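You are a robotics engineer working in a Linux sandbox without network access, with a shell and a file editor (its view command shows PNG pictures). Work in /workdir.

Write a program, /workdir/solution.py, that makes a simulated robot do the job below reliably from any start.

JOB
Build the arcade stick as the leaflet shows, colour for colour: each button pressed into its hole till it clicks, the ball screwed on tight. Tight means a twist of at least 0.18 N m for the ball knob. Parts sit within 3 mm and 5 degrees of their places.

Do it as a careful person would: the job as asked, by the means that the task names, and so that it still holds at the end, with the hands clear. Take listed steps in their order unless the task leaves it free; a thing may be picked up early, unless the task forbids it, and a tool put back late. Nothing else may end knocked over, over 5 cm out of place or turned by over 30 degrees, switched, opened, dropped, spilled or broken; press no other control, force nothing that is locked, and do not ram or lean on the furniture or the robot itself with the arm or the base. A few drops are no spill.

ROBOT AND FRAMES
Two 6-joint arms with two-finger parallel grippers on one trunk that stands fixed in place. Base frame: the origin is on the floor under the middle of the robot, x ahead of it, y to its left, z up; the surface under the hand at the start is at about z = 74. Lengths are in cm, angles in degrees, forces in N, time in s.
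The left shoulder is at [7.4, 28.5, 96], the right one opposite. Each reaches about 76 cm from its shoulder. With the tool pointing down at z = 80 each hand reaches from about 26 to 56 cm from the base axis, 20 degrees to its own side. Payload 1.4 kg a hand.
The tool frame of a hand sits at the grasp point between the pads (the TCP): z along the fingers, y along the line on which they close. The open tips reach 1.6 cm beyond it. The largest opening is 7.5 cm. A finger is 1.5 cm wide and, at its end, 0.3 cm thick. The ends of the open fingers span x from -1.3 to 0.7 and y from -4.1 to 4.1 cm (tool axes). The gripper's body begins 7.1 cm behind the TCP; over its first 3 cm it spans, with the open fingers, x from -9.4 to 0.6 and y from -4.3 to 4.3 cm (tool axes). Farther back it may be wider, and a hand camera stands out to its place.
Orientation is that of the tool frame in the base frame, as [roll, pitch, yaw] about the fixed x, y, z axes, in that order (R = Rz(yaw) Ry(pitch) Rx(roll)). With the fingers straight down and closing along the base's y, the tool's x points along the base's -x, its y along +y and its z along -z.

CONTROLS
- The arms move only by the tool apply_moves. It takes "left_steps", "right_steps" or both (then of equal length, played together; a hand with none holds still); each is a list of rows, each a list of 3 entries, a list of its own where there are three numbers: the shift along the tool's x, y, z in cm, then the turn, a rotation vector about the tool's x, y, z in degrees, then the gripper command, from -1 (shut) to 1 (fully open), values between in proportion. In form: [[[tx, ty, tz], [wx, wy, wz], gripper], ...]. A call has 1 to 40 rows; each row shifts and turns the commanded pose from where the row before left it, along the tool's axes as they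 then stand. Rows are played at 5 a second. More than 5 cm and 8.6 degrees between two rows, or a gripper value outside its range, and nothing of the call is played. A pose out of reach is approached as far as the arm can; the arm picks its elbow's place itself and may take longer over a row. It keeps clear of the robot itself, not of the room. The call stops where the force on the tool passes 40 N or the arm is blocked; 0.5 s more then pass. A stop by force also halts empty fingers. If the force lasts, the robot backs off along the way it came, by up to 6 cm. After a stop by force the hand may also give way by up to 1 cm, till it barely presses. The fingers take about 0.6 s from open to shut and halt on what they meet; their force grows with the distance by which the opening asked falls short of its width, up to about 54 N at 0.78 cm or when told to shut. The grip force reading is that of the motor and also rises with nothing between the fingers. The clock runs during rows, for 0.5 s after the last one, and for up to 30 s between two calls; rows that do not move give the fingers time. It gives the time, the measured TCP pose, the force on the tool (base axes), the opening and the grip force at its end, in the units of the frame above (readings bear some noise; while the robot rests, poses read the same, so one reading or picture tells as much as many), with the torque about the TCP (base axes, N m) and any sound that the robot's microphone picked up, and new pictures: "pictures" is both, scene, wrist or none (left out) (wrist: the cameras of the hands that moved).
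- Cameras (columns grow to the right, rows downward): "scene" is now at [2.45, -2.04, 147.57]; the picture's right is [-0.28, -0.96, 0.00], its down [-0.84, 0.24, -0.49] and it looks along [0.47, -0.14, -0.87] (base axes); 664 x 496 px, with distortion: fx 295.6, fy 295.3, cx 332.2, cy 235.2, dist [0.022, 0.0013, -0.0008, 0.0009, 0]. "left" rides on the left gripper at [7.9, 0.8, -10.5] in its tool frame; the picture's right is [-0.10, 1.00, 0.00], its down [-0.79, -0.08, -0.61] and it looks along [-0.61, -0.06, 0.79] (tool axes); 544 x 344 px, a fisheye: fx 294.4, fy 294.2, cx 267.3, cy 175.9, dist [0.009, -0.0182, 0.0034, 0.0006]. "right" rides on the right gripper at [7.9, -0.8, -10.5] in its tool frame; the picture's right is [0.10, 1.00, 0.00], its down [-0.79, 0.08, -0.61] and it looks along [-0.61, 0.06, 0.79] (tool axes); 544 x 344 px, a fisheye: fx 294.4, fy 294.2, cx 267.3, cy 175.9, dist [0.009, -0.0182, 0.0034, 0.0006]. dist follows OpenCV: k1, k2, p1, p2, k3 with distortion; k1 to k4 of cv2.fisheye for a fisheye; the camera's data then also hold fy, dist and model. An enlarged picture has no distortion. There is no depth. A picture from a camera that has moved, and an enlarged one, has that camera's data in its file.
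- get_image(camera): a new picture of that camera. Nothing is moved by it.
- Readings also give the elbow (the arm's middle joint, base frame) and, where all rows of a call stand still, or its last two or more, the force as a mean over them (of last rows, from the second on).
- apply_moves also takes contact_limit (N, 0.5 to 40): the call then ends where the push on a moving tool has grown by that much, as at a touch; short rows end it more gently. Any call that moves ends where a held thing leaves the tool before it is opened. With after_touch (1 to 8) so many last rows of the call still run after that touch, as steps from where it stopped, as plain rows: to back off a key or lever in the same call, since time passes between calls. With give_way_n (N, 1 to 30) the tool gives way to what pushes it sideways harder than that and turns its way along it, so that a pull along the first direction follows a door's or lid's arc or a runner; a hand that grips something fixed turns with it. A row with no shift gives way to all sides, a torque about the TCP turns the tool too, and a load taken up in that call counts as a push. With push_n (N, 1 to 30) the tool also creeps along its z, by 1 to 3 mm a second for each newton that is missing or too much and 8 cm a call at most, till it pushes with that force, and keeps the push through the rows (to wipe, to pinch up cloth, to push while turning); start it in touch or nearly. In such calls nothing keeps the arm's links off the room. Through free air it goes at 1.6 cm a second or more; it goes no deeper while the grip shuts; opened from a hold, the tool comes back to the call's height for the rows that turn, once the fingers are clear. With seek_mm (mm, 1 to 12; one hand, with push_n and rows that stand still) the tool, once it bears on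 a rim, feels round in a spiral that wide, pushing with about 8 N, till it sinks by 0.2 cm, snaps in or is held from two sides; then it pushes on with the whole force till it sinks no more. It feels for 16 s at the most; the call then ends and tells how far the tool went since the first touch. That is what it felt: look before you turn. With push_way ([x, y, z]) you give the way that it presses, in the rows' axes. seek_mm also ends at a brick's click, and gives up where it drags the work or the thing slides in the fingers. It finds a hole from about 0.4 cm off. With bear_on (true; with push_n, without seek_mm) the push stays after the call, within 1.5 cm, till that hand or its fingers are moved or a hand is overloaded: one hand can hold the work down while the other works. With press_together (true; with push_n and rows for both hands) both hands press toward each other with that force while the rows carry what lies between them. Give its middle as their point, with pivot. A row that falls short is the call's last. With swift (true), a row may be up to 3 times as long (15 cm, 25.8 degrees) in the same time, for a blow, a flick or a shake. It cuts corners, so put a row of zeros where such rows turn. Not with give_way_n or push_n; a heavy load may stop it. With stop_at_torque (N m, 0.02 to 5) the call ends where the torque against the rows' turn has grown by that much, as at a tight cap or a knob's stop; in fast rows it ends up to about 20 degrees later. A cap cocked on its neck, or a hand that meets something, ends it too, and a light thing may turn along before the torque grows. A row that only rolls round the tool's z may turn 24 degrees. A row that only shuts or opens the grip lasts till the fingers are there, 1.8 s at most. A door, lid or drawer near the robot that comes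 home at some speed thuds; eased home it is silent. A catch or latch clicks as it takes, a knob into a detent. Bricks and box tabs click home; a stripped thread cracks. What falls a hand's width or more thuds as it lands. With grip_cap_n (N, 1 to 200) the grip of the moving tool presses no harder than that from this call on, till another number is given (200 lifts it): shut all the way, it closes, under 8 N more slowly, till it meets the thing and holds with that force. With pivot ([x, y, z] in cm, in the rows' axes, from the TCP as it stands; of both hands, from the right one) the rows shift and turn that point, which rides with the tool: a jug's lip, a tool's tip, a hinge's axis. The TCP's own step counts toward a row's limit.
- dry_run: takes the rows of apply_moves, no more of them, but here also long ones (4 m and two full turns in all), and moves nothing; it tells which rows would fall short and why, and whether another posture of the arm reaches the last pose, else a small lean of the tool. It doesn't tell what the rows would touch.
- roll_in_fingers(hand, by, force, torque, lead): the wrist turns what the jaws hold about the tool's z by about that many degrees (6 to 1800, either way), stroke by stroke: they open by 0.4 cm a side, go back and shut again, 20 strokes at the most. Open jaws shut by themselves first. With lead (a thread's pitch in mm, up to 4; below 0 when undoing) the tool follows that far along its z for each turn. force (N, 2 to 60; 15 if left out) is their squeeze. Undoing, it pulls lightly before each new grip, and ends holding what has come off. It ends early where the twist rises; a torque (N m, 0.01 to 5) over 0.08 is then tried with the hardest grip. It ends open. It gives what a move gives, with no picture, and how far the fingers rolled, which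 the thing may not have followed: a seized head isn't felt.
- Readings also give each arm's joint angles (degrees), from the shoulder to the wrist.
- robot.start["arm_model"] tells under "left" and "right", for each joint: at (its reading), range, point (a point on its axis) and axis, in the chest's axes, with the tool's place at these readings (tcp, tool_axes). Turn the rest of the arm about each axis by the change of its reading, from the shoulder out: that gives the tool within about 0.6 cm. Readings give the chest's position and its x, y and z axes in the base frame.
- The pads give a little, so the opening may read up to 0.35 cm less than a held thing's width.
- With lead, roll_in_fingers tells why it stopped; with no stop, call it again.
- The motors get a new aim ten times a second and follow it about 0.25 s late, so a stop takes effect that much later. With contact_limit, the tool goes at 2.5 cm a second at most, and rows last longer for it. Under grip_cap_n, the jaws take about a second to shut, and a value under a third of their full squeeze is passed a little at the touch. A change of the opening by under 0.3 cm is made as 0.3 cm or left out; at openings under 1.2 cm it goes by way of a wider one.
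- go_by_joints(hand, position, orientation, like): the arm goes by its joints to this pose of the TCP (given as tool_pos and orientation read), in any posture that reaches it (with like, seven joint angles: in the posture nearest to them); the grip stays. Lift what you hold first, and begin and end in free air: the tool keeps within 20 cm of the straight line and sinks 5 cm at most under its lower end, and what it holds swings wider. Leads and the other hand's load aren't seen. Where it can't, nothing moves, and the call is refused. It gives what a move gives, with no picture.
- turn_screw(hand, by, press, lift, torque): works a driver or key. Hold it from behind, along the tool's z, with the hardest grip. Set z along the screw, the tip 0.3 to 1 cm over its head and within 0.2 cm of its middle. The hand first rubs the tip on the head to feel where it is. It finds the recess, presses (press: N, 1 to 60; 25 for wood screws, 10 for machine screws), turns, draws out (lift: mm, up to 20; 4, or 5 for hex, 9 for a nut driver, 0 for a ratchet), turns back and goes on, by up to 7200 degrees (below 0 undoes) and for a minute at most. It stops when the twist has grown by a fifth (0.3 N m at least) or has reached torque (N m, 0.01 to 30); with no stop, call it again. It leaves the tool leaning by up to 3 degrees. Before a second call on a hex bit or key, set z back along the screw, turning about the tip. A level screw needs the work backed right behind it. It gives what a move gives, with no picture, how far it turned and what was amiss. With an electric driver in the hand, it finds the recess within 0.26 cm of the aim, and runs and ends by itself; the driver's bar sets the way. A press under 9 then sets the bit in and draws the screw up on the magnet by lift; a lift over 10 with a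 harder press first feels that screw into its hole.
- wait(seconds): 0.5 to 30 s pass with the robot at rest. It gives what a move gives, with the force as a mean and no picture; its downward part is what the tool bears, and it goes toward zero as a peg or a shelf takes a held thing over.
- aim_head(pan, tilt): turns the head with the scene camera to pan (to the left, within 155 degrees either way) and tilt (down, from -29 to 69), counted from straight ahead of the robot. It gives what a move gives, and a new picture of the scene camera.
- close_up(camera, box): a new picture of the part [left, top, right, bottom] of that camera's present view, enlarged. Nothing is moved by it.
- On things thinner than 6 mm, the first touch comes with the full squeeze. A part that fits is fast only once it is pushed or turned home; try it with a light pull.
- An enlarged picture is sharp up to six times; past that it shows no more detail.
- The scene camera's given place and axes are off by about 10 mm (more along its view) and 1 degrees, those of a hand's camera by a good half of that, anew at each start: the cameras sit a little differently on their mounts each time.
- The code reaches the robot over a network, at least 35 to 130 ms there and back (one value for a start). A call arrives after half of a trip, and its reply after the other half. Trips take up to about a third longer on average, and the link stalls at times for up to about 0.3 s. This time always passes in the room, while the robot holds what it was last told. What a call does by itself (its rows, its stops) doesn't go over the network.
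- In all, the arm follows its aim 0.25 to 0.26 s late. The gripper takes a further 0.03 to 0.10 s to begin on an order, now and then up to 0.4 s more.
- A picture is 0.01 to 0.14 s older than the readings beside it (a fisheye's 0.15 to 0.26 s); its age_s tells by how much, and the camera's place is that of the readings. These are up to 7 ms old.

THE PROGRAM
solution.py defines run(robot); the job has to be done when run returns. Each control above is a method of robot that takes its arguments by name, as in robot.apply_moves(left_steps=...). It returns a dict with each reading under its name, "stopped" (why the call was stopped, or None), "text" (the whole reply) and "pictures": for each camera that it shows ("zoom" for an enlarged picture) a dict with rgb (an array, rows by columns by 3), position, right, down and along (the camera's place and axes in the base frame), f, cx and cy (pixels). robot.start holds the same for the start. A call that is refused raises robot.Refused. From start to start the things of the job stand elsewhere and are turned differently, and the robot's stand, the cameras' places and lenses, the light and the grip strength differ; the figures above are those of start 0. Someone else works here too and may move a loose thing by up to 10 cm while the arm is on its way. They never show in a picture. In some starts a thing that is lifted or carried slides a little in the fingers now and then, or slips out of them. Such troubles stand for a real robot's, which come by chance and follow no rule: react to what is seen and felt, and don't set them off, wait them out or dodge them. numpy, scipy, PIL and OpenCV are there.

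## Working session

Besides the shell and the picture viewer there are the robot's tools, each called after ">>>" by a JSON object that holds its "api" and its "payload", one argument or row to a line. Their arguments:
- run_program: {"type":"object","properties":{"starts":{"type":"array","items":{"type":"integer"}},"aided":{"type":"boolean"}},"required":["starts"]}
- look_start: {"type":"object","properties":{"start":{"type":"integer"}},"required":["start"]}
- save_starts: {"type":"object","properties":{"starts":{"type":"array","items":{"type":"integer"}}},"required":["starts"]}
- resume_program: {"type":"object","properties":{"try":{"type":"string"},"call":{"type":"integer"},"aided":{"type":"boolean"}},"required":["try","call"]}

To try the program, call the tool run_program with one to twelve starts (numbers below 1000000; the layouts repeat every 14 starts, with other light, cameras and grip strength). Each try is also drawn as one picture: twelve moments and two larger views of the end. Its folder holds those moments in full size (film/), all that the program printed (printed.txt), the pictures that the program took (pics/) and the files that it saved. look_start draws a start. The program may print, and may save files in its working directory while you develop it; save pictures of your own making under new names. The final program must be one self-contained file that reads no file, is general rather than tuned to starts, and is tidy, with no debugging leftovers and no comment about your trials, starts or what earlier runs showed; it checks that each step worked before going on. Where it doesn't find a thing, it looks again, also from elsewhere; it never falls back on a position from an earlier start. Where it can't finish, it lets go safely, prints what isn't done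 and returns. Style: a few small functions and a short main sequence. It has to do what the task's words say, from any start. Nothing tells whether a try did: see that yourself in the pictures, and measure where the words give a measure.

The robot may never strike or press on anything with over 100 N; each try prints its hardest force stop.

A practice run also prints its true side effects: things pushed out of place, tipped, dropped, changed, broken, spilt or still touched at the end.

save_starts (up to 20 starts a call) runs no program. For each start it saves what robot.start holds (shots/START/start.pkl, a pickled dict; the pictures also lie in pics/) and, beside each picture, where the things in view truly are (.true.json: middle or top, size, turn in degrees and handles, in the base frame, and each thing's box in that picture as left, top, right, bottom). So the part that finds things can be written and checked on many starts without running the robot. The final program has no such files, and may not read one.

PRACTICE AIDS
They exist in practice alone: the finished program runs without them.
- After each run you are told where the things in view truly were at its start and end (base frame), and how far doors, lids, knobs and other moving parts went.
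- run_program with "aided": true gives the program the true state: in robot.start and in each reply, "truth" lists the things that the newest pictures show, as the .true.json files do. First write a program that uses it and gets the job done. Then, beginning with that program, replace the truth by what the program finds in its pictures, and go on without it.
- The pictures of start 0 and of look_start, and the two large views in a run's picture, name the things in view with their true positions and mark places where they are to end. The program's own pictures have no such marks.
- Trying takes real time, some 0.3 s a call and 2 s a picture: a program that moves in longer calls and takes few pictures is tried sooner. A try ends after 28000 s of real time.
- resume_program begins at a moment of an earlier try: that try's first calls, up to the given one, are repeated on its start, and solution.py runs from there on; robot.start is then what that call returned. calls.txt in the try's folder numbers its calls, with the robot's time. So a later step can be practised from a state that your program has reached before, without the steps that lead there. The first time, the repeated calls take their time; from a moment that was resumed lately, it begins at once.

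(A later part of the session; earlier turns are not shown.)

```bash
cd /workdir; sed -n 1,520p dev/core.py
```

```text
"""Builds the arcade stick that the leaflet shows.

All places are in the case's frame: the origin is the middle of its top panel,
x points to its back, y to its left, z up. Lengths are in cm, angles in degrees.
"""
import functools
import itertools

import cv2
import numpy as np
from scipy.optimize import least_squares
from scipy.spatial.transform import Rotation

UP = np.array([0.0, 0.0, 1.0])


class Trouble(Exception):
    """A step did not work out."""


class Misfit(Trouble):
    """A part would not go into its seat."""


# ---------------------------------------------------------------- geometry

def pose(p=(0, 0, 0), R=np.eye(3)):
    T = np.zeros(np.broadcast_shapes(np.shape(p)[:-1], np.shape(R)[:-2]) + (4, 4))
    T[..., :3, :3], T[..., :3, 3], T[..., 3, 3] = R, p, 1
    return T


def inv(T):
    return pose(-T[:3, :3].T @ T[:3, 3], T[:3, :3].T)


def apply(T, points):
    """The points, moved by a pose or by each of a list of poses."""
    shift = T[:3, 3] if T.ndim == 2 else T[:, None, :3, 3]
    return np.asarray(points, float) @ T[..., :3, :3].swapaxes(-1, -2) + shift


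def turn(vector):
    return Rotation.from_rotvec(np.reshape(vector, (-1, 3)), degrees=True).as_matrix().reshape(np.shape(vector) + (3,))


def to_pose(x):
    """The pose for a shift and a rotation vector."""
    return pose(x[:3], turn(x[3:]))


def to_vector(T):
    return np.r_[T[:3, 3], Rotation.from_matrix(T[:3, :3]).as_rotvec(degrees=True)]


def shifted(T, shift):
    return pose(shift) @ T


def unit(v):
    v = np.asarray(v, float)
    return v / (np.linalg.norm(v, axis=-1, keepdims=True) + 1e-12)


def level(heading):
    """The level unit vector with this heading."""
    return np.array([np.cos(np.radians(heading)), np.sin(np.radians(heading)), 0.0])


def heading_of(v):
    return np.degrees(np.arctan2(v[1], v[0]))


def angle(a, b):
    return np.degrees(np.arccos(np.clip(unit(a) @ unit(b), -1, 1)))


def tool_pose(point, heading, lean, depth=0.0):
    """Fingers closing level and leaning toward the heading, the point `depth` beyond the TCP."""
    R = turn(UP * heading) @ turn([0, -lean, 0]) @ np.diag([-1.0, 1.0, -1.0])
    return pose(point - depth * R[:, 2], R)


def soft(r):
    """Residuals reshaped so that far-off ones count for little."""
    return np.sign(r) * np.sqrt(np.log1p(r * r))


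# ---------------------------------------------------------------- pictures

def camera_pose(picture):
    axes = np.array([picture[k] for k in ("right", "down", "along")]).T
    return pose(picture["position"], Rotation.from_matrix(axes).as_matrix())


class View:
    """An enlarged picture. `T` is the camera's place in the case's frame."""

    def __init__(self, picture):
        self.rgb = picture["rgb"].astype(np.float32)
        self.f, self.centre = picture["f"], np.array([picture["cx"], picture["cy"]])
        self.size = np.array(self.rgb.shape[1::-1])
        self.T = camera_pose(picture)
        self.jaws = None  # the tool's pose and opening, if it holds something

    def flatten(self, local):
        return local[..., :2] / np.maximum(local[..., 2:], 0.5) * self.f + self.centre

    def pixel(self, points, T=None):
        return self.flatten(apply(inv(self.T if T is None else T), points))

    def rays(self, uv):
        uv = np.asarray(uv, float)
        return np.concatenate([(uv - self.centre) / self.f, np.ones(uv.shape[:-1] + (1,))], -1)

    def on_plane(self, uv, z):
        d = self.rays(uv) @ self.T[:3, :3].T
        return self.T[:3, 3] + d * (z - self.T[2, 3]) / np.minimum(d[..., 2:], -1e-6)

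    def inside(self, uv, margin=2):
        return ((uv > margin) & (uv < self.size - 1 - margin)).all(-1)

    def shows(self, points):
        """Which of these points lie neither in the case nor against a finger."""
        shown = (points[:, 2] > -0.15) | (abs(points[:, :2]) > CASE_HALF).any(1)
        if self.jaws:
            x, y, z = apply(inv(self.jaws[0]), points).T
            shown &= (abs(y) < self.jaws[1] / 2 - 0.1) | (x > 0.9) | (z > 1.9)
        return shown


def sample(image, uv):
    """The image's values at these pixels."""
    flat = uv.reshape(-1, 2).astype(np.float32)
    grid = np.resize(flat, (len(flat) // 1000 + 1, 1000, 2))
    values = cv2.remap(image, grid, None, cv2.INTER_LINEAR, borderMode=cv2.BORDER_REPLICATE)
    return values.reshape((-1,) + image.shape[2:])[:len(flat)].reshape(uv.shape[:-1] + image.shape[2:])


def blur(image, sigma):
    return cv2.GaussianBlur(image, (0, 0), sigma)


def white_balance(rgb):
    """The gains that take a camera's colour cast out, judged by a whole picture of it."""
    pixels = np.float32(rgb[::4, ::4]).reshape(-1, 3)
    pixels = pixels[(pixels.min(1) > 20) & (pixels.max(1) < 245)]
    grey = np.median(pixels / pixels.mean(1, keepdims=True), 0)
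    return grey.max() / grey


def enlarge(robot, camera, lens, local, half_angle):
    """A close-up about a point given in the camera's axes. `lens` is a whole picture of that camera."""
    height, width = lens["rgb"].shape[:2]
    spread = np.arctan2(np.hypot(*local[:2]), local[2])
    radius = spread if lens["model"] == "fisheye" else np.tan(spread)
    middle = unit(local[:2]) * radius * lens["f"] + [lens["cx"], lens["cy"]]
    half = np.radians(half_angle) * lens["f"] * np.array([1, 1 if lens["model"] == "fisheye" else 0.75])
    half = np.minimum(half, [width / 2, height / 2])
    middle = np.clip(middle, half, [width, height] - half)
    box = [int(v) for v in np.r_[middle - half, middle + half]]
    view = View(robot.close_up(camera=camera, box=box)["pictures"]["zoom"])
    view.rgb *= white_balance(lens["rgb"])
    return view


# ---------------------------------------------------------------- the case

HOLES = np.array([(1.6, 0.8, 0), (2.8, -2.85, 0), (2.8, -6.5, 0), (2.0, -10.15, 0),
                  (-2.3, 1.4, 0), (-1.1, -2.25, 0), (-1.1, -5.9, 0), (-1.9, -9.55, 0)])
STICK = np.array([0.0, 7.8, 0.0])
CASE_HALF = np.array([9.0, 13.5])
STRIPES = ((-5.42, (255, 150, 90)), (-5.96, (255, 235, 90)), (-6.5, (100, 215, 205)))
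HOLE_RING, STICK_RING = 1.75, 3.17
TABLE_Z, BOARD_Z = -6.0, -5.1


def panel_colours(points, filled=0):
    """What the top panel looks like at these points, and which of them lie on it, off the filled holes."""
    x, y = points[..., 0], points[..., 1]
    colours = np.empty(x.shape + (3,), np.float32)
    colours[:] = (85, 90, 120)
    for middle, colour in STRIPES:
        colours[abs(x - middle) < 0.18] = colour
    colours[abs(y) > 12.3] = (130, 95, 75)
    holes = np.array([np.hypot(x - a, y - b) for a, b, _ in HOLES])
    hole, stick = holes.min(0), np.hypot(x - STICK[0], y - STICK[1])
    colours[hole < 1.5], colours[stick < 1.1] = 10, 60
    colours[(abs(hole - HOLE_RING) < 0.06) | (abs(stick - STICK_RING) < 0.06)] = 235
    return colours, (abs(x) < CASE_HALF[0]) & (abs(y) < CASE_HALF[1]) & (holes[:filled] > 2.4).all(0)


def panel_marks():
    """Points on the white rings (kind 0) and the yellow stripe (kind 1), with their normals."""
    marks = []
    for middle, radius, count in [(h, HOLE_RING, 48) for h in HOLES] + [(STICK, STICK_RING, 80)]:
        for a in np.arange(count) * 360 / count:
            marks.append((middle + radius * level(a), level(a), 0))
    marks += [((STRIPES[1][0], y, 0), level(0), 1) for y in np.arange(-12, 12, 0.2)]
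    return tuple(np.array(column) for column in zip(*marks))


MARKS = panel_marks()


def swing_to_panel(view, span, filled=0):
    """Turns the view's camera, by up to `span`, to where the panel's colours match best."""
    grid = np.stack(np.meshgrid(np.arange(0, view.size[0], 2.0), np.arange(0, view.size[1], 2.0)), -1)
    colours, mask = panel_colours(view.on_plane(grid, 0), filled)
    sigma = view.f * np.radians(0.6)
    cover = blur(mask.astype(np.float32), sigma / 2)
    colours = blur(colours * mask[..., None], sigma / 2) / np.maximum(cover, 1e-3)[..., None]
    chosen = np.random.default_rng(0).permutation(np.flatnonzero(cover > 0.8))[:1000]
    if len(chosen) < 50:
        return
    rays, colours = view.rays(grid).reshape(-1, 3)[chosen], colours.reshape(-1, 3)[chosen]
    steps = np.arange(-span, span + 0.1, 0.75)
    turns = turn(list(itertools.product(steps, steps, (-5, -2.5, 0, 2.5, 5) if span > 6 else (0,))))
    uv = view.flatten(rays @ turns.transpose(0, 2, 1))
    seen = view.inside(uv).astype(np.float32)[..., None]
    count = seen.sum(1, keepdims=True) + 1
    a, b = ((c - (c * seen).sum(1, keepdims=True) / count) * seen
            for c in (sample(blur(view.rgb, sigma), uv), colours))
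    match = (a * b).sum((1, 2)) / np.sqrt((a * a).sum((1, 2)) * (b * b).sum((1, 2)) + 1)
    view.T = view.T @ pose(R=turns[np.argmax(match * np.sqrt(count.ravel()))].T)


def mark_maps(view):
    """How white and how yellow each pixel is."""
    red, green, blue = np.moveaxis(view.rgb, 2, 0)
    return blur(np.dstack([view.rgb.min(2), np.minimum(red, green) - blue]), 0.8)


def slide_to_panel(view, span):
    """Shifts the view's camera, by up to `span`, to where most marks lie on bright lines."""
    maps = mark_maps(view)
    lines = np.dstack([cv2.morphologyEx(maps[..., k], cv2.MORPH_TOPHAT, np.ones((size, size)))
                       for k, size in enumerate((7, 25))])
    lines = blur(np.clip(lines - 8, 0, 25), 1.5)
    points, _, kinds = (column[::3] for column in MARKS)
    shifts = np.array(list(itertools.product(np.arange(-span, span + 0.01, 0.12), repeat=3)))
    uv = view.pixel(points - shifts[:, None])
    score = (sample(lines, uv)[:, np.arange(len(kinds)), kinds] * view.inside(uv)).sum(1)
    view.T = shifted(view.T, shifts[score.argmax()])


def find_marks(view, maps, T, reach):
    """Looks across each mark, `reach` pixels either way, for its bright line."""
    points, normals, kinds = MARKS
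    each = np.arange(len(points))
    uv = view.pixel(points, T)
    across = unit((view.pixel(points + 0.02 * np.cross(normals, UP), T) - uv)[:, ::-1] * [1, -1])
    scale = abs(((view.pixel(points + 0.02 * normals, T) - uv) * across).sum(1)) / 0.02
    side = (np.maximum(scale * np.where(kinds, 0.27, 0.13), 2.0)[:, None] * across)[:, None]
    steps = np.linspace(-1, 1, 29)
    line = uv[:, None] + reach * steps[:, None] * across[:, None]
    middle, left, right = (sample(maps, line + s)[each, :, kinds] for s in (0, -side, side))
    ridge = middle - np.maximum(left, right)
    best = (ridge * (1 - 0.4 * steps ** 2)).argmax(1)
    found = line[each, best]
    profile = sample(maps, found[:, None] + 1.15 * steps[:, None] * side)[each, :, kinds]
    floor = 0.65 * profile[:, [0, -1]].max(1) + 0.35 * profile.max(1)
    weight = np.maximum(profile - floor[:, None], 0) + 1e-6
    found = found + 1.15 * (weight @ steps / weight.sum(1))[:, None] * side[:, 0]
    good = (ridge[each, best] > 12) & (best % 28 > 0) & view.inside(uv, 4) & (apply(inv(T), points)[:, 2] > 1.5)
    return points[good], found[good], across[good]


def fit_panel(view, doubt=(1.0, 3.0), reaches=(14, 9, 5, 3, 2.5)):
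    """Moves the view's camera till the panel's marks fit; tells how many of them do."""
    maps, x = mark_maps(view), np.zeros(6)
    for reach in reaches:
        points, found, across = find_marks(view, maps, view.T @ to_pose(x), reach)
        if len(points) < 20:
            return 0

        def misses(x):
            return ((view.pixel(points, view.T @ to_pose(x)) - found) * across).sum(1)

        x = least_squares(lambda x: np.r_[soft(misses(x) / (0.08 * reach + 0.1)), x / np.repeat(doubt, 3)],
                          x, max_nfev=12).x
    fitting = int((abs(misses(x)) < 0.7).sum())
    view.T = view.T @ to_pose(x)
    return fitting


# ---------------------------------------------------------------- arms

JOINT_AXES = np.array([(0, 0, 1), (0, 1, 0), (0, 1, 0), (0, 1, 0), (1, 0, 0), (0, 0, -1.0)])
JOINT_POINTS = np.array([(0, 0, 0), (2, 0, 0), (2, 0, 26.4), (26.5, 0, 32.4), (26.5, 0, 25), (26.5, 0, 25.0)])
JOINT_ZERO = np.array([0, 0, 90, 90, 0, 0.0])
JOINT_LOW = np.array([-123, -63, 33, -86, -83, -116.0])
JOINT_HIGH = np.array([123, 115, 171, 86, 83, 116.0])
FLANGE = pose((22.1, 0, 8.37), np.diag([-1.0, 1.0, -1.0]))
UPPER_ARM, FOREARM, ELBOW_BEND = 26.4, np.hypot(24.5, 6), np.arctan2(6, 24.5)
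BACKLASH = np.array([0.15, 0, 0, 0, 0.09, 0.04])
FRICTION = np.array([0.23, 0.3, 0.25, 0.18, 0.24, 0.16])  # by how much an aim leads before its joint moves
STIFFNESS = np.array([80, 80, 80, 10, 10, 10.0])
MODEL_DOUBT = np.r_[1, 1, 1, 5, 3, 4, [2.5] * 3, [0.7] * 3, [0.4] * 3, [0.5] * 3]
TRUNK_FRONT, TRUNK_TOP, SHOULDER_ROOM = 18.5, 87.0, 9.5  # in the base frame, with a margin
OPEN = 7.5


def forward(q):
    """The tool's pose, from the shoulder, for these joint angles."""
    R = turn(JOINT_AXES * (q - JOINT_ZERO)[..., None])
    joints = pose(JOINT_POINTS - (R @ JOINT_POINTS[..., None])[..., 0], R)
    return functools.reduce(np.matmul, np.moveaxis(joints, -3, 0)) @ FLANGE


def backward(T, least_elbow=20.0):
    """The joint angles for poses of the tool; the arm is stretched where they lie too far."""
    def dot(a, b):
        return (a * b).sum(-1)

    x, y, z, p = np.moveaxis(T[..., :3, :], -1, 0)
    wrist = p - 4.4 * x - 16.63 * z
    out = unit(wrist * [1, 1, 0])
    normal = np.cross(UP, out)
    down = unit(z - dot(z, normal)[..., None] * normal)
    r, h = dot(wrist - 7.4 * down, out) - 2, (wrist - 7.4 * down) @ UP
    cosine = (r * r + h * h - UPPER_ARM ** 2 - FOREARM ** 2) / (2 * UPPER_ARM * FOREARM)
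    bend = np.arccos(np.clip(cosine, -1, np.cos(np.radians(least_elbow) - ELBOW_BEND)))
    shoulder = np.arctan2(r, h) - np.arctan2(FOREARM * np.sin(bend), UPPER_ARM + FOREARM * np.cos(bend))
    elbow = bend + ELBOW_BEND
    pitch = np.pi - shoulder - elbow - np.arctan2(dot(down, out), down @ -UP)
    unrolled = np.cross(normal, down)
    return np.degrees(np.stack([np.arctan2(out[..., 1], out[..., 0]), shoulder, elbow, pitch,
                                np.arcsin(np.clip(dot(z, normal), -1, 1)),
                                np.arctan2(dot(unrolled, -y), dot(unrolled, x))], -1))


def wind_up(q, force, torque=(0, 0, 0)):
    """By how much the joints' aims must lead them to exert this force and torque at the TCP."""
    T = forward(q)
    motions = [to_vector(inv(T) @ forward(q + 0.1 * step)) for step in np.eye(6)] / np.radians(0.1)
    load = np.r_[np.array(force) @ T[:3, :3] / 100, np.radians(np.array(torque) @ T[:3, :3])]
    return np.degrees(motions @ load / STIFFNESS)


def subdivided(path, pace):
    """A path of joint angles in steps that are short enough for a row."""
    dense = [path[0]]
    for q in path[1:]:
        step = to_vector(inv(forward(dense[-1])) @ forward(q))
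        count = max(np.linalg.norm(step[:3]), np.linalg.norm(step[3:]) / 1.7, abs(q - dense[-1]).max() / 2.4) / pace
        dense += list(np.linspace(dense[-1], q, int(count) + 2)[1:])
    return dense


def hand_points(width):
    """Points on the hand, in the tool's frame: its camera, its body and its fingers."""
    points = [(x, y, z) for x, z in ((7.1, -11.1), (8.7, -9.9), (9.9, -11.4), (8.4, -12.7)) for y in (-1.8, 0, 1.8)]
    points += [(x, y, z) for x, z in ((-9.8, -5.5), (-6.5, -5.5), (-2.7, -7.1), (0.6, -7.1))
               for y in (-4.3, -1.5, 1.5, 4.3)]
    for z, far, thick in ((1.6, -0.6, 0.3), (0.5, -1.3, 0.45), (-1.2, -2.4, 0.7), (-3, -4, 1.5), (-5, -6, 2.2)):
        points += [(x, side * (width / 2 + y), z) for x in (far, 0, 0.6) for y in (0, thick) for side in (-1, 1)]
    return np.array(points)


class Arm:
    """One arm, with a model of how its true pose differs from its readings."""

    def __init__(self, robot, side):
        self.robot, self.side = robot, side
        self.shoulder = pose((6, 30 if side == "left" else -30, 96))
        self.lens = robot.start["pictures"][side]
        self.q, self.sounds = np.zeros(6), ""
        self.read(robot.start)
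        self.sent, self.aim = self.q, forward(self.q)  # the command, as joint angles and as the rows add up
        self.grip, self.swaying, self.aim_known = 1.0, False, True
        self.hold = None  # the pose of what it holds, in the tool's frame
        self.stated_mount = inv(self.shoulder @ self.reading) @ camera_pose(self.lens)
        self.mount = self.stated_mount
        self.base, self.errors, self.sightings = np.eye(4), np.zeros(18), []
        self.offset = np.eye(4)  # what the latest picture showed to be amiss in the model

    def read(self, reply):
        self.reply = reply
        R = Rotation.from_euler("xyz", reply[self.side + "_orientation"], degrees=True).as_matrix()
        self.reading = inv(self.shoulder) @ pose(reply[self.side + "_tool_pos"], R)
        motors = backward(self.reading)
        self.q = np.clip(self.q, motors - BACKLASH, motors + BACKLASH)
        self.width, self.borne = reply[self.side + "_gripper_width"], reply[self.side + "_force"][2]
        self.twist = reply[self.side + "_wrist_torque"][2]
        self.sounds += str(reply.get("heard", ""))

    def camera_at(self, q, errors):
        """Errors: joint offsets, the shoulder's place, the camera's place on the hand."""
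        return self.base @ to_pose(errors[6:12]) @ forward(q + errors[:6]) @ self.stated_mount @ to_pose(errors[12:])

    @property
    def camera(self):
        return self.offset @ self.camera_at(self.q, self.errors)

    @property
    def tool(self):
        return self.tool_at(self.q)

    def tool_at(self, q):
        return self.offset @ self.camera_at(q, self.errors) @ inv(self.mount)

    @property
    def lowest(self):
        """The joints' lower limits. The more the wrist is off, the sooner a straight elbow lets the hand stray."""
        return np.maximum(JOINT_LOW, np.where(np.arange(6) == 2, 14 + 5.4 * abs(self.errors[3]), -180))

    def leeway(self, q):
        """How far the joints are from their limits."""
        return np.minimum(q - self.lowest, JOINT_HIGH - q).min(-1)

    def joints(self, T):
        """The joint readings that put the fingers at these poses."""
        before = inv(self.offset @ self.base @ to_pose(self.errors[6:12]))
        after = self.mount @ inv(self.stated_mount @ to_pose(self.errors[12:]))
        return backward(before @ T @ after, self.lowest[2] + self.errors[2]) - self.errors[:6]

    def learn(self, view):
        """Takes in where a view truly was and refits the model."""
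        self.sightings.append((self.q, view.T))

        def misses(x):
            gaps = [to_vector(inv(T) @ self.camera_at(q, x * MODEL_DOUBT)) for q, T in self.sightings]
            return np.r_[np.ravel(np.array(gaps) / np.repeat([0.08, 0.15], 3)), x]

        self.errors = least_squares(misses, self.errors / MODEL_DOUBT, max_nfev=15).x * MODEL_DOUBT

    def look(self, point, half_angle):
        self.rest()
        view = enlarge(self.robot, self.side, self.lens, apply(inv(self.camera), point), half_angle)
        view.T = self.camera
        return view

    def row(self, q):
        """The row that takes the aim to these joint angles, in the hundredths that the robot counts in."""
        step = to_vector(inv(self.aim) @ forward(q)).round(2) * (abs(q - self.sent).max() > 1e-6)
        self.sent, self.aim, self.q = q, self.aim @ to_pose(step), np.clip(self.q, q - 1.0, q + 1.0)
        return [step[:3].tolist(), step[3:].tolist(), self.grip]

    def play(self, path, pace=3.0, **options):
        """Sends the joints' aims through these angles."""
        path = subdivided([self.sent, *path], pace)[1:]
        for first in range(0, len(path), 40):
            rows = [self.row(q) for q in path[first:first + 40]]
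            self.read(self.robot.apply_moves(**{self.side + "_steps": rows}, **options))
            self.swaying = True
            why = self.reply["stopped"] or ("out of reach" if "out of reach" in self.reply["text"] else None)
            self.aim_known &= not why
            if self.reply["stopped"] or (why and np.any([row[:2] for row in rows])):  # a load may bend a still arm
                self.read(self.robot.wait(seconds=1))
                self.sent, self.aim = self.q, forward(self.q)
                raise Trouble(f"the {self.side} arm was stopped ({why})")

    def move(self, *poses):
        """Moves the fingers through these poses in straight lines."""
        start, path = self.tool, []
        for T in poses:
            shift, spin = T[:3, 3] - start[:3, 3], to_vector(inv(start) @ T)[3:]
            count = int(max(np.linalg.norm(shift) / 2.5, np.linalg.norm(spin) / 4.5)) + 1
            path += [shifted(start, shift * k) @ pose(R=turn(spin * k)) for k in np.arange(1, count + 1) / count]
            start = T
        self.play(np.clip(self.joints(np.array(path)), self.lowest, JOINT_HIGH))

    def raised(self, T):
        """The pose, lifted as far as the hand and its load need to pass over everything."""
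        points = apply(T, hand_points(5.0))
        from_case = np.linalg.norm(np.maximum(abs(points[:, :2]) - CASE_HALF, 0), axis=1)
        x, _, z = apply(self.shoulder @ forward(self.joints(T)), hand_points(5.0)).T
        over_table = np.clip(10 - from_case, 1, 7.5) - points[:, 2]
        over_trunk = TRUNK_TOP + 2 - z - 3 * np.maximum(x - TRUNK_FRONT - 1, 0)
        return shifted(T, UP * max(0, over_table.max(), over_trunk.max()))

    def travel(self, T):
        """Moves the fingers up, across and down to a pose."""
        first, last = self.joints(np.array([self.raised(self.tool), self.raised(T)]))
        across = np.linspace(first, last, int(abs(last - first).max() / 5) + 2)
        self.move(*[self.raised(self.tool_at(q)) for q in across], T)

    def nudged(self, q, shift):
        """The joint angles that shift the fingers from where these angles put them."""
        return backward(shifted(forward(q), shift @ self.base[:3, :3]))

    def settle(self, T, tolerance):
        """Corrects, in free air, what the joints' friction has left of the way to a pose."""
        for _ in range(14):
            error = T[:3, 3] - self.tool[:3, 3]
            if (abs(error) < tolerance).all():
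                return
            self.play([self.nudged(self.sent, np.clip(0.8 * error, -0.3, 0.3))])
        if (abs(error) - tolerance).max() > 0.3:
            raise Trouble(f"the {self.side} hand did not get to its place")

    def rest(self):
        """Lets the arm come to rest if it has moved since it last did."""
        if self.swaying:
            self.play([self.sent] * 2)
        self.swaying = False

    @property
    def parking(self):
        """Joint angles that keep the arm out of the head's view."""
        return backward(tool_pose(np.array([19.0, 14 if self.side == "left" else -14, 4]), 0, 0))

    def park(self):
        self.offset = np.eye(4)
        if abs(self.sent - self.parking).max() > 1:
            self.travel(self.tool_at(self.parking))
        if not self.aim_known:
            T = self.shoulder @ forward(self.parking)
            orientation = Rotation.from_matrix(T[:3, :3]).as_euler("xyz", degrees=True)
            try:
                self.read(self.robot.go_by_joints(hand=self.side, position=T[:3, 3].tolist(),
                                                  orientation=orientation.tolist()))
            except self.robot.Refused as refusal:
                raise Trouble(f"the {self.side} arm could not be parked ({refusal})") from refusal
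            self.sent, self.aim, self.aim_known = self.parking, forward(self.parking), True

    def set_grip(self, width, **options):
        self.grip = float(np.clip(2 * width / OPEN - 1, -1, 1))
        self.play([self.sent], **options)
```

>>> {"api": "run_program", "payload": {
  "starts": [123,124,125,126,127,128,129,130,131,132,133,134]
}}

```text
start 123: the program ran to its end; ended at 1485 s after 891 calls; force stops 0; side effects: none; picture: runs/045_start123/film.png
truly, at the start (base frame, cm): arcade stick case middle [58.0, -2.0, 79.2], turned -90.0 degrees; shaft sleeve middle [40.0, 3.2, 75.3], turned 107.0 degrees; dust washer middle [51.2, 22.0, 75.8], turned -90.0 degrees; arcade button middle [37.1, -14.6, 75.4], turned 130.0 degrees; arcade button middle [41.7, 22.6, 76.3], turned -2.0 degrees; arcade button middle [34.1, 15.9, 75.4], turned -65.0 degrees; arcade button middle [44.0, 7.5, 76.3], turned -90.0 degrees; arcade button middle [39.0, -29.6, 75.6], turned 20.0 degrees; arcade button middle [33.9, 6.0, 75.4], turned -158.0 degrees; arcade button middle [32.9, -4.1, 75.4], turned 171.0 degrees; arcade button middle [34.7, -32.4, 75.4], turned 40.0 degrees; ball knob middle [56.4, -28.7, 76.6], turned 39.0 degrees; arcade stick work board middle [57.2, -2.0, 74.8], turned -90.0 degrees
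truly, at the end (base frame, cm): arcade stick case middle [58.1, -2.0, 79.2], turned -90.0 degrees; shaft sleeve middle [58.1, 5.7, 81.2], turned 82.0 degrees; dust washer middle [58.2, 5.7, 80.0], turned -104.0 degrees; arcade button middle [57.0, -4.3, 79.3], turned 152.0 degrees; arcade button middle [60.9, -4.9, 79.3], turned -51.0 degrees; arcade button middle [60.9, -8.5, 79.3], turned -95.0 degrees; arcade button middle [60.1, -12.2, 79.3], turned -105.0 degrees; arcade button middle [55.8, -0.6, 79.3], turned -67.0 degrees; arcade button middle [59.7, -1.2, 79.3], turned 180.0 degrees; arcade button middle [57.0, -7.9, 79.3], turned 171.0 degrees; arcade button middle [56.2, -11.6, 79.3], turned 77.0 degrees; ball knob middle [58.1, 5.8, 84.1], turned 19.0 degrees; teal t-shirt middle [60.2, 42.0, 75.1], its own corners (two of the hem, then the upper outer ends) [[44.5, 37.4, 74.9], [44.5, 46.6, 75.0], [54.7, 52.0, 75.0], [54.7, 31.9, 75.0]], the middle of its top edge [41.9, 42.0, 74.2], 28% lying open
The arcade stick is built.

start 124: the program ran to its end; ended at 1366 s after 814 calls; force stops 0; side effects: none; picture: runs/045_start124/film.png
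truly, at the start (base frame, cm): arcade stick case middle [58.0, -2.0, 79.2], turned -90.0 degrees; shaft sleeve middle [36.7, 5.0, 75.3], turned -142.0 degrees; dust washer middle [51.2, 22.0, 75.8], turned -90.0 degrees; arcade button middle [50.4, -22.5, 76.3], turned 5.0 degrees; arcade button middle [44.0, 20.1, 76.3], turned -90.0 degrees; arcade button middle [36.3, -3.8, 75.4], turned -63.0 degrees; arcade button middle [37.1, 10.0, 75.4], turned -143.0 degrees; arcade button middle [51.7, -31.9, 75.6], turned -175.0 degrees; arcade button middle [44.0, 1.2, 76.3], turned -90.0 degrees; arcade button middle [31.4, 8.6, 75.4], turned 86.0 degrees; arcade button middle [41.6, -25.3, 76.3], turned 157.0 degrees; ball knob middle [39.9, -30.9, 75.7], turned -91.0 degrees; arcade stick work board middle [57.2, -2.0, 74.8], turned -90.0 degrees
truly, at the end (base frame, cm): arcade stick case middle [58.1, -2.0, 79.2], turned -90.0 degrees; shaft sleeve middle [58.1, 5.8, 81.2], turned -128.0 degrees; dust washer middle [58.1, 5.7, 80.0], turned -113.0 degrees; arcade button middle [57.0, -4.3, 79.3], turned 13.0 degrees; arcade button middle [56.2, -11.6, 79.3], turned -120.0 degrees; arcade button middle [60.9, -8.5, 79.3], turned -77.0 degrees; arcade button middle [57.0, -7.9, 79.3], turned -164.0 degrees; arcade button middle [55.8, -0.6, 79.3], turned -15.0 degrees; arcade button middle [59.7, -1.2, 79.3], turned -105.0 degrees; arcade button middle [60.1, -12.2, 79.3], turned 57.0 degrees; arcade button middle [60.9, -4.9, 79.3], turned -174.0 degrees; ball knob middle [58.1, 5.8, 84.1], turned -111.0 degrees; teal t-shirt middle [60.2, 42.0, 75.1], its own corners (two of the hem, then the upper outer ends) [[44.5, 37.4, 74.9], [44.5, 46.6, 75.0], [54.7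, 52.0, 75.0], [54.7, 31.9, 75.0]], the middle of its top edge [41.9, 42.0, 74.2], 28% lying open
The arcade stick is built.

start 125: the program ran to its end; ended at 1536 s after 908 calls; force stops 0; side effects: none; picture: runs/045_start125/film.png
truly, at the start (base frame, cm): arcade stick case middle [63.0, -7.0, 79.2], turned -90.0 degrees; shaft sleeve middle [35.8, -2.1, 75.3], turned -94.0 degrees; dust washer middle [56.2, 17.0, 75.8], turned -90.0 degrees; arcade button middle [58.5, -37.5, 75.6], turned 9.0 degrees; arcade button middle [35.4, 9.5, 75.4], turned -89.0 degrees; arcade button middle [37.4, -13.0, 75.4], turned -137.0 degrees; arcade button middle [34.5, 18.9, 75.4], turned 65.0 degrees; arcade button middle [40.1, -26.8, 75.4], turned 15.0 degrees; arcade button middle [36.7, 3.2, 75.4], turned -164.0 degrees; arcade button middle [46.9, 12.4, 76.3], turned -170.0 degrees; arcade button middle [51.2, -31.5, 76.3], turned -74.0 degrees; ball knob middle [58.2, -28.5, 76.6], turned -114.0 degrees; arcade stick work board middle [62.2, -7.0, 74.8], turned -90.0 degrees
truly, at the end (base frame, cm): arcade stick case middle [63.2, -7.0, 79.2], turned -90.0 degrees; shaft sleeve middle [63.2, 0.8, 81.2], turned -78.0 degrees; dust washer middle [63.2, 0.8, 80.0], turned -113.0 degrees; arcade button middle [62.1, -9.3, 79.3], turned 175.0 degrees; arcade button middle [66.0, -9.9, 79.3], turned -143.0 degrees; arcade button middle [66.0, -13.5, 79.3], turned -138.0 degrees; arcade button middle [65.2, -17.2, 79.3], turned 20.0 degrees; arcade button middle [60.9, -5.6, 79.3], turned 29.0 degrees; arcade button middle [64.8, -6.2, 79.3], turned -134.0 degrees; arcade button middle [62.1, -12.9, 79.3], turned 167.0 degrees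; arcade button middle [61.3, -16.6, 79.3], turned -60.0 degrees; ball knob middle [63.2, 0.8, 84.1], turned -136.0 degrees
The arcade stick is built.

start 126: the program ran to its end; ended at 1456 s after 880 calls; force stops 1, the hardest at 40 N; side effects: none; picture: runs/045_start126/film.png
truly, at the start (base frame, cm): arcade stick case middle [58.0, -12.0, 79.2], turned -90.0 degrees; shaft sleeve middle [39.8, 0.3, 75.3], turned -46.0 degrees; dust washer middle [51.2, 12.0, 75.8], turned -90.0 degrees; arcade button middle [52.1, -38.9, 76.3], turned -165.0 degrees; arcade button middle [32.5, -2.1, 75.4], turned -154.0 degrees; arcade button middle [35.3, -16.0, 75.4], turned 177.0 degrees; arcade button middle [32.7, -8.4, 75.4], turned -164.0 degrees; arcade button middle [43.4, -42.2, 75.4], turned -12.0 degrees; arcade button middle [32.9, 16.4, 75.4], turned -71.0 degrees; arcade button middle [31.0, 6.2, 75.4], turned 93.0 degrees; arcade button middle [34.7, -37.7, 75.4], turned 161.0 degrees; ball knob middle [35.6, -27.7, 75.7], turned -142.0 degrees; arcade stick work board middle [57.2, -12.0, 74.8], turned -90.0 degrees
truly, at the end (base frame, cm): arcade stick case middle [58.1, -11.9, 79.2], turned -90.0 degrees; shaft sleeve middle [58.1, -4.2, 81.2], turned -33.0 degrees; dust washer middle [58.1, -4.2, 80.0], turned -113.0 degrees; arcade button middle [59.7, -11.1, 79.3], turned -136.0 degrees; arcade button middle [60.9, -14.8, 79.3], turned 154.0 degrees; arcade button middle [60.9, -18.4, 79.3], turned -168.0 degrees; arcade button middle [57.0, -17.8, 79.3], turned -164.0 degrees; arcade button middle [55.8, -10.5, 79.3], turned 61.0 degrees; arcade button middle [57.0, -14.2, 79.3], turned -146.0 degrees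; arcade button middle [60.1, -22.1, 79.3], turned 71.0 degrees; arcade button middle [56.2, -21.5, 79.3], turned -146.0 degrees; ball knob middle [58.2, -4.1, 84.1], turned -160.0 degrees; teal t-shirt middle [60.2, 32.0, 75.1], its own corners (two of the hem, then the upper outer ends) [[44.5, 27.4, 74.9], [44.5, 36.6, 75.0], [54.7, 42.0, 75.0], [54.7, 21.9, 75.0]], the middle of its top edge [41.9, 32.0, 74.2], 28% lying open
Setback: the yellow button is not where it was.
The arcade stick is built.

start 127: the program ran to its end; ended at 1438 s after 884 calls; force stops 0; side effects: none; picture: runs/045_start127/film.png
truly, at the start (base frame, cm): arcade stick case middle [58.0, -7.0, 79.2], turned -90.0 degrees; shaft sleeve middle [26.9, 2.3, 75.3], turned -164.0 degrees; dust washer middle [51.2, 17.0, 75.8], turned -90.0 degrees; arcade button middle [35.7, -29.3, 75.4], turned 176.0 degrees; arcade button middle [44.0, 15.1, 76.3], turned -90.0 degrees; arcade button middle [33.6, -11.8, 75.4], turned 115.0 degrees; arcade button middle [34.6, -3.9, 75.4], turned -37.0 degrees; arcade button middle [42.5, -26.7, 76.3], turned -148.0 degrees; arcade button middle [29.2, 15.2, 75.4], turned 95.0 degrees; arcade button middle [35.2, 4.2, 75.4], turned 62.0 degrees; arcade button middle [36.4, -21.6, 75.4], turned 81.0 degrees; ball knob middle [41.0, -39.5, 75.7], turned 51.0 degrees; arcade stick work board middle [57.2, -7.0, 74.8], turned -90.0 degrees
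truly, at the end (base frame, cm): arcade stick case middle [58.2, -7.0, 79.2], turned -90.0 degrees; shaft sleeve middle [58.3, 0.8, 81.2], turned -119.0 degrees; dust washer middle [58.3, 0.8, 80.0], turned -120.0 degrees; arcade button middle [57.1, -9.2, 79.3], turned -139.0 degrees; arcade button middle [61.0, -9.8, 79.3], turned -98.0 degrees; arcade button middle [55.9, -5.6, 79.3], turned 130.0 degrees; arcade button middle [57.1, -12.9, 79.3], turned -44.0 degrees; arcade button middle [61.0, -13.5, 79.3], turned -124.0 degrees; arcade button middle [59.8, -6.2, 79.3], turned 58.0 degrees; arcade button middle [60.2, -17.1, 79.3], turned 32.0 degrees; arcade button middle [56.3, -16.5, 79.3], turned 95.0 degrees; ball knob middle [58.2, 0.8, 84.1], turned 47.0 degrees; teal t-shirt middle [60.2, 37.0, 75.1], its own corners (two of the hem, then the upper outer ends) [[44.5, 32.4, 74.9], [44.5, 41.6, 75.0], [54.7, 47.0, 75.0], [54.7, 26.9, 75.0]], the middle of its top edge [41.9, 37.0, 74.2], 28% lying open
The arcade stick is built.

start 128: the program ran to its end; ended at 1422 s after 847 calls; force stops 0; side effects: none; picture: runs/045_start128/film.png
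truly, at the start (base frame, cm): arcade stick case middle [63.6, -0.6, 79.2], turned -89.0 degrees; shaft sleeve middle [43.1, 4.1, 75.3], turned -152.0 degrees; dust washer middle [56.6, 23.3, 75.8], turned -89.0 degrees; arcade button middle [63.6, -24.8, 76.3], turned -22.0 degrees; arcade button middle [37.3, 15.1, 75.4], turned 60.0 degrees; arcade button middle [39.4, -4.3, 75.4], turned 156.0 degrees; arcade button middle [35.9, 6.1, 75.4], turned -23.0 degrees; arcade button middle [55.5, -22.0, 76.3], turned -103.0 degrees; arcade button middle [49.6, 2.4, 76.3], turned -89.0 degrees; arcade button middle [42.9, 22.7, 75.4], turned 4.0 degrees; arcade button middle [49.6, -23.2, 76.3], turned 144.0 degrees; ball knob middle [35.9, -18.2, 75.7], turned -122.0 degrees; arcade stick work board middle [62.8, -0.6, 74.8], turned -89.0 degrees
truly, at the end (base frame, cm): arcade stick case middle [63.7, -0.7, 79.2], turned -90.0 degrees; shaft sleeve middle [63.7, 7.1, 81.2], turned -139.0 degrees; dust washer middle [63.7, 7.1, 80.0], turned -112.0 degrees; arcade button middle [62.7, -2.9, 79.3], turned 7.0 degrees; arcade button middle [66.6, -3.5, 79.3], turned 52.0 degrees; arcade button middle [66.6, -7.2, 79.3], turned 148.0 degrees; arcade button middle [65.8, -10.8, 79.3], turned -53.0 degrees; arcade button middle [61.4, 0.7, 79.3], turned -89.0 degrees; arcade button middle [65.3, 0.1, 79.3], turned -90.0 degrees; arcade button middle [62.7, -6.6, 79.3], turned -18.0 degrees; arcade button middle [61.9, -10.2, 79.3], turned 151.0 degrees; ball knob middle [63.7, 7.1, 84.1], turned -123.0 degrees
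The arcade stick is built.

start 129: the program ran to its end; ended at 1498 s after 924 calls; force stops 0; side effects: none; picture: runs/045_start129/film.png
truly, at the start (base frame, cm): arcade stick case middle [63.0, -7.0, 79.2], turned -90.0 degrees; shaft sleeve middle [44.7, 18.7, 75.3], turned -141.0 degrees; dust washer middle [56.2, 17.0, 75.8], turned -90.0 degrees; arcade button middle [49.1, -34.2, 76.3], turned -96.0 degrees; arcade button middle [35.9, 0.1, 75.4], turned 76.0 degrees; arcade button middle [39.7, -11.6, 75.4], turned 86.0 degrees; arcade button middle [41.3, 12.6, 75.4], turned 153.0 degrees; arcade button middle [39.8, -33.9, 75.4], turned -25.0 degrees; arcade button middle [42.4, 1.1, 75.4], turned -50.0 degrees; arcade button middle [49.8, 19.8, 76.3], turned -93.0 degrees; arcade button middle [55.6, -37.2, 75.6], turned -11.0 degrees; ball knob middle [49.5, -27.0, 76.6], turned 176.0 degrees; arcade stick work board middle [62.2, -7.0, 74.8], turned -90.0 degrees
truly, at the end (base frame, cm): arcade stick case middle [63.2, -7.0, 79.2], turned -90.0 degrees; shaft sleeve middle [63.2, 0.8, 81.2], turned -157.0 degrees; dust washer middle [63.1, 0.8, 80.0], turned -112.0 degrees; arcade button middle [62.1, -9.3, 79.3], turned -43.0 degrees; arcade button middle [66.0, -9.9, 79.3], turned 75.0 degrees; arcade button middle [66.0, -13.6, 79.3], turned 93.0 degrees; arcade button middle [65.2, -17.2, 79.3], turned 124.0 degrees; arcade button middle [60.9, -5.6, 79.3], turned 5.0 degrees; arcade button middle [64.8, -6.3, 79.3], turned -79.0 degrees; arcade button middle [62.1, -12.9, 79.3], turned -99.0 degrees; arcade button middle [61.3, -16.6, 79.3], turned 37.0 degrees; ball knob middle [63.2, 0.7, 84.1],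 turned 159.0 degrees
The arcade stick is built.

start 130: the program ran to its end; ended at 1504 s after 893 calls; force stops 0; side effects: none; picture: runs/045_start130/film.png
truly, at the start (base frame, cm): arcade stick case middle [58.0, -7.0, 79.2], turned -90.0 degrees; shaft sleeve middle [39.9, 18.6, 74.7], turned 90.0 degrees; dust washer middle [51.2, 17.0, 75.8], turned -90.0 degrees; arcade button middle [32.2, -18.6, 75.4], turned 30.0 degrees; arcade button middle [45.4, 18.0, 76.3], turned -14.0 degrees; arcade button middle [32.4, -5.4, 75.4], turned -102.0 degrees; arcade button middle [35.1, -11.7, 75.4], turned 171.0 degrees; arcade button middle [37.5, -27.8, 75.4], turned -28.0 degrees; arcade button middle [36.5, 4.0, 75.4], turned 122.0 degrees; arcade button middle [35.9, 16.1, 75.4], turned 140.0 degrees; arcade button middle [44.8, -29.7, 76.3], turned 55.0 degrees; ball knob middle [56.0, -31.0, 76.6], turned -121.0 degrees; arcade stick work board middle [57.2, -7.0, 74.8], turned -90.0 degrees
truly, at the end (base frame, cm): arcade stick case middle [58.2, -7.0, 79.2], turned -90.0 degrees; shaft sleeve middle [58.2, 0.8, 81.2], turned -18.0 degrees; dust washer middle [58.1, 0.8, 80.0], turned -112.0 degrees; arcade button middle [57.1, -9.3, 79.3], turned 30.0 degrees; arcade button middle [56.3, -16.6, 79.3], turned -39.0 degrees; arcade button middle [61.0, -13.5, 79.3], turned -109.0 degrees; arcade button middle [57.1, -12.9, 79.3], turned 170.0 degrees; arcade button middle [55.9, -5.6, 79.3], turned -13.0 degrees; arcade button middle [59.8, -6.2, 79.3], turned 106.0 degrees; arcade button middle [60.2, -17.2, 79.3], turned 110.0 degrees; arcade button middle [61.0, -9.9, 79.3], turned 48.0 degrees; ball knob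 middle [58.2, 0.8, 84.1], turned -132.0 degrees; teal t-shirt middle [60.2, 37.0, 75.1], its own corners (two of the hem, then the upper outer ends) [[44.5, 32.4, 74.9], [44.5, 41.6, 75.0], [54.7, 47.0, 75.0], [54.7, 26.9, 75.0]], the middle of its top edge [41.9, 37.0, 74.2], 28% lying open
The arcade stick is built.

start 131: the program ran to its end; ended at 1406 s after 844 calls; force stops 0; side effects: none; picture: runs/045_start131/film.png
truly, at the start (base frame, cm): arcade stick case middle [58.0, -2.0, 79.2], turned -90.0 degrees; shaft sleeve middle [31.5, 23.0, 75.3], turned 140.0 degrees; dust washer middle [51.2, 22.0, 75.8], turned -90.0 degrees; arcade button middle [33.8, -23.3, 75.4], turned 29.0 degrees; arcade button middle [35.3, -3.0, 75.4], turned 152.0 degrees; arcade button middle [30.6, 3.4, 75.4], turned 178.0 degrees; arcade button middle [29.3, 13.2, 75.4], turned 37.0 degrees; arcade button middle [37.8, -13.7, 75.4], turned -83.0 degrees; arcade button middle [44.0, 1.2, 76.3], turned -90.0 degrees; arcade button middle [45.1, 20.4, 76.3], turned 71.0 degrees; arcade button middle [30.8, -9.2, 75.4], turned 117.0 degrees; ball knob middle [51.1, -27.0, 76.6], turned 116.0 degrees; arcade stick work board middle [57.2, -2.0, 74.8], turned -90.0 degrees
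truly, at the end (base frame, cm): arcade stick case middle [58.1, -2.0, 79.2], turned -90.0 degrees; shaft sleeve middle [58.1, 5.8, 81.2], turned 172.0 degrees; dust washer middle [58.0, 5.8, 80.0], turned -113.0 degrees; arcade button middle [57.0, -4.3, 79.3], turned 58.0 degrees; arcade button middle [60.9, -4.9, 79.3], turned 144.0 degrees; arcade button middle [60.9, -8.5, 79.3], turned 146.0 degrees; arcade button middle [60.1, -12.2, 79.3], turned 0.0 degrees; arcade button middle [55.8, -0.6, 79.3], turned -68.0 degrees; arcade button middle [59.7, -1.2, 79.3], turned -83.0 degrees; arcade button middle [57.0, -7.9, 79.3], turned 49.0 degrees; arcade button middle [56.2, -11.6, 79.3], turned 95.0 degrees; ball knob middle [58.1, 5.8, 84.1], turned 106.0 degrees; teal t-shirt middle [60.2, 42.0, 75.1], its own corners (two of the hem, then the upper outer ends) [[44.5, 37.4, 74.9], [44.5, 46.6, 75.0], [54.7, 52.0, 75.0], [54.7, 31.9, 75.0]], the middle of its top edge [41.9, 42.0, 74.2], 28% lying open
The arcade stick is built.

start 132: the program ran to its end; ended at 1429 s after 863 calls; force stops 0; side effects: none; picture: runs/045_start132/film.png
truly, at the start (base frame, cm): arcade stick case middle [63.0, -2.0, 79.2], turned -90.0 degrees; shaft sleeve middle [50.6, -1.4, 76.2], turned 1.0 degrees; dust washer middle [56.2, 22.0, 75.8], turned -90.0 degrees; arcade button middle [37.8, -14.7, 75.4], turned -171.0 degrees; arcade button middle [30.0, 8.1, 75.4], turned -73.0 degrees; arcade button middle [49.0, -5.1, 76.3], turned -90.0 degrees; arcade button middle [48.1, 19.5, 76.3], turned -34.0 degrees; arcade button middle [40.3, -20.5, 75.4], turned -114.0 degrees; arcade button middle [42.3, 0.8, 75.4], turned -99.0 degrees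; arcade button middle [35.5, 4.8, 75.4], turned 176.0 degrees; arcade button middle [49.3, -26.8, 76.3], turned -166.0 degrees; ball knob middle [56.4, -26.8, 76.6], turned 156.0 degrees; arcade stick work board middle [62.2, -2.0, 74.8], turned -90.0 degrees
truly, at the end (base frame, cm): arcade stick case middle [63.2, -2.0, 79.2], turned -90.0 degrees; shaft sleeve middle [63.2, 5.7, 81.2], turned 10.0 degrees; dust washer middle [63.2, 5.7, 80.0], turned -113.0 degrees; arcade button middle [62.1, -4.3, 79.3], turned -156.0 degrees; arcade button middle [66.0, -4.9, 79.3], turned -89.0 degrees; arcade button middle [66.0, -8.6, 79.3], turned -112.0 degrees; arcade button middle [62.1, -7.9, 79.3], turned -48.0 degrees; arcade button middle [60.9, -0.6, 79.3], turned -100.0 degrees; arcade button middle [64.8, -1.3, 79.3], turned -114.0 degrees; arcade button middle [65.1, -12.2, 79.3], turned 146.0 degrees; arcade button middle [61.2, -11.6, 79.3], turned -136.0 degrees; ball knob middle [63.2, 5.8, 84.1], turned 140.0 degrees
The arcade stick is built.

start 133: the program ran to its end; ended at 1024 s after 759 calls; force stops 0; side effects: arcade sleeve is still touched; picture: runs/045_start133/film.png
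truly, at the start (base frame, cm): arcade stick case middle [58.0, -7.0, 79.2], turned -90.0 degrees; shaft sleeve middle [34.6, 5.7, 75.3], turned -70.0 degrees; dust washer middle [51.2, 17.0, 75.8], turned -90.0 degrees; arcade button middle [51.6, -38.6, 75.4], turned 166.0 degrees; arcade button middle [31.1, 0.1, 75.4], turned -148.0 degrees; arcade button middle [37.4, -3.9, 75.4], turned -95.0 degrees; arcade button middle [22.9, 4.6, 75.4], turned 91.0 degrees; arcade button middle [31.7, -25.3, 75.4], turned -172.0 degrees; arcade button middle [43.8, 16.3, 76.3], turned 173.0 degrees; arcade button middle [31.9, -10.1, 75.4], turned -123.0 degrees; arcade button middle [43.3, -29.6, 76.3], turned -62.0 degrees; ball knob middle [50.4, -31.6, 76.6], turned 120.0 degrees; arcade stick work board middle [57.2, -7.0, 74.8], turned -90.0 degrees
truly, at the end (base frame, cm): arcade stick case middle [57.2, -6.6, 79.2], turned -86.0 degrees; shaft sleeve middle [24.9, 44.6, 99.1], turned -51.0 degrees; dust washer middle [59.4, 0.3, 80.0], turned 53.0 degrees; arcade button middle [58.8, -5.7, 79.3], turned -160.0 degrees; arcade button middle [60.2, -9.2, 79.3], turned -160.0 degrees; arcade button middle [60.4, -12.9, 79.3], turned -84.0 degrees; arcade button middle [56.5, -12.5, 79.3], turned -17.0 degrees; arcade button middle [54.8, -5.3, 79.3], turned 177.0 degrees; arcade button middle [56.3, -8.9, 79.3], turned 161.0 degrees; arcade button middle [59.9, -16.6, 79.3], turned -134.0 degrees; arcade button middle [55.9, -16.2, 79.3], turned -36.0 degrees; ball knob middle [50.4, -31.6, 76.6], turned 120.0 degrees; teal t-shirt middle [60.2, 37.0, 75.1], its own corners (two of the hem, then the upper outer ends) [[44.5, 32.4, 74.9], [44.5, 41.6, 75.0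], [54.7, 47.0, 75.0], [54.7, 26.9, 75.0]], the middle of its top edge [41.9, 37.0, 74.2], 28% lying open
Setback: the left arm was stopped (stopped in row 1 (left hand): the held thing left the tool; the commanded pose is now the measured one).
Setback: no loose orange washer is in sight.
Setback: no loose orange washer is in sight.
Setback: no loose orange washer is in sight.
Setback: no loose orange washer is in sight.
Setback: no loose orange washer is in sight.
Setback: no loose orange washer is in sight.
Setback: no loose orange washer is in sight.
Setback: no loose orange washer is in sight.
Setback: no loose orange washer is in sight.
Setback: no loose orange washer is in sight.
Setback: no loose orange washer is in sight.
Setback: no loose orange washer is in sight.
Setback: no loose orange washer is in sight.
Setback: no loose orange washer is in sight.
Setback: no loose orange washer is in sight.
Setback: no loose orange washer is in sight.
Setback: no loose orange washer is in sight.
Setback: no loose orange washer is in sight.
Setback: no loose orange washer is in sight.
Given up, as the orange washer could not be fitted. Not done: washer, ball.

start 134: the program ran to its end; ended at 1527 s after 889 calls; force stops 0; side effects: none; picture: runs/045_start134/film.png
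truly, at the start (base frame, cm): arcade stick case middle [68.0, 8.0, 79.2], turned -90.0 degrees; shaft sleeve middle [38.4, 18.6, 75.3], turned -154.0 degrees; dust washer middle [61.2, 32.0, 75.8], turned -90.0 degrees; arcade button middle [45.6, -2.3, 75.4], turned 81.0 degrees; arcade button middle [54.7, 34.1, 76.3], turned 90.0 degrees; arcade button middle [46.2, 5.3, 75.4], turned 60.0 degrees; arcade button middle [56.3, 27.1, 76.3], turned 0.0 degrees; arcade button middle [46.9, -20.0, 75.4], turned 112.0 degrees; arcade button middle [41.6, 12.2, 75.4], turned 68.0 degrees; arcade button middle [46.8, 21.1, 75.4], turned 48.0 degrees; arcade button middle [46.9, -9.5, 75.4], turned 59.0 degrees; ball knob middle [56.5, -17.5, 76.6], turned 174.0 degrees; arcade stick work board middle [67.2, 8.0, 74.8], turned -90.0 degrees
truly, at the end (base frame, cm): arcade stick case middle [68.2, 7.9, 79.2], turned -90.0 degrees; shaft sleeve middle [68.3, 15.7, 81.2], turned -154.0 degrees; dust washer middle [68.3, 15.7, 80.0], turned -113.0 degrees; arcade button middle [69.8, 8.7, 79.3], turned 103.0 degrees; arcade button middle [71.0, 5.1, 79.3], turned 65.0 degrees; arcade button middle [71.0, 1.4, 79.3], turned 74.0 degrees; arcade button middle [67.1, 2.0, 79.3], turned -30.0 degrees; arcade button middle [65.9, 9.4, 79.3], turned 143.0 degrees; arcade button middle [67.1, 5.7, 79.3], turned 68.0 degrees; arcade button middle [70.2, -2.2, 79.3], turned -4.0 degrees; arcade button middle [66.3, -1.6, 79.3], turned 60.0 degrees; ball knob middle [68.2, 15.7, 84.1], turned 155.0 degrees
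The arcade stick is built.
```

```bash
cd /workdir/runs; ls 045_start133 045_start133/film; ls 045_start133/pics | wc -l; ls 045_start133/pics | tail -5; grep -n "held thing" 045_start133/calls.txt | head; sed -n 1,3p 045_start133/calls.txt | cut -c1-300; ls 045_start123/film; ls 045_start123/pics | tail -4
```

```text
045_start133:
calls.txt
film
film.png
pics
printed.txt
solution.py

045_start133/film:
00_0s.png
01_42s.png
02_131s.png
03_223s.png
04_348s.png
05_672s.png
06_830s.png
07_957s.png
08_975s.png
09_993s.png
10_1020s.png
11_1024s.png
544
809_zoom.png
810_zoom.json
810_zoom.png
811_scene.json
811_scene.png
1 3.4 s apply_moves
2 5.6 s apply_moves
3 6.8 s aim_head
00_0s.png
01_41s.png
02_94s.png
03_135s.png
04_212s.png
05_341s.png
06_523s.png
07_680s.png
08_838s.png
09_984s.png
10_1224s.png
11_1485s.png
949_zoom.json
949_zoom.png
954_zoom.json
954_zoom.png
```

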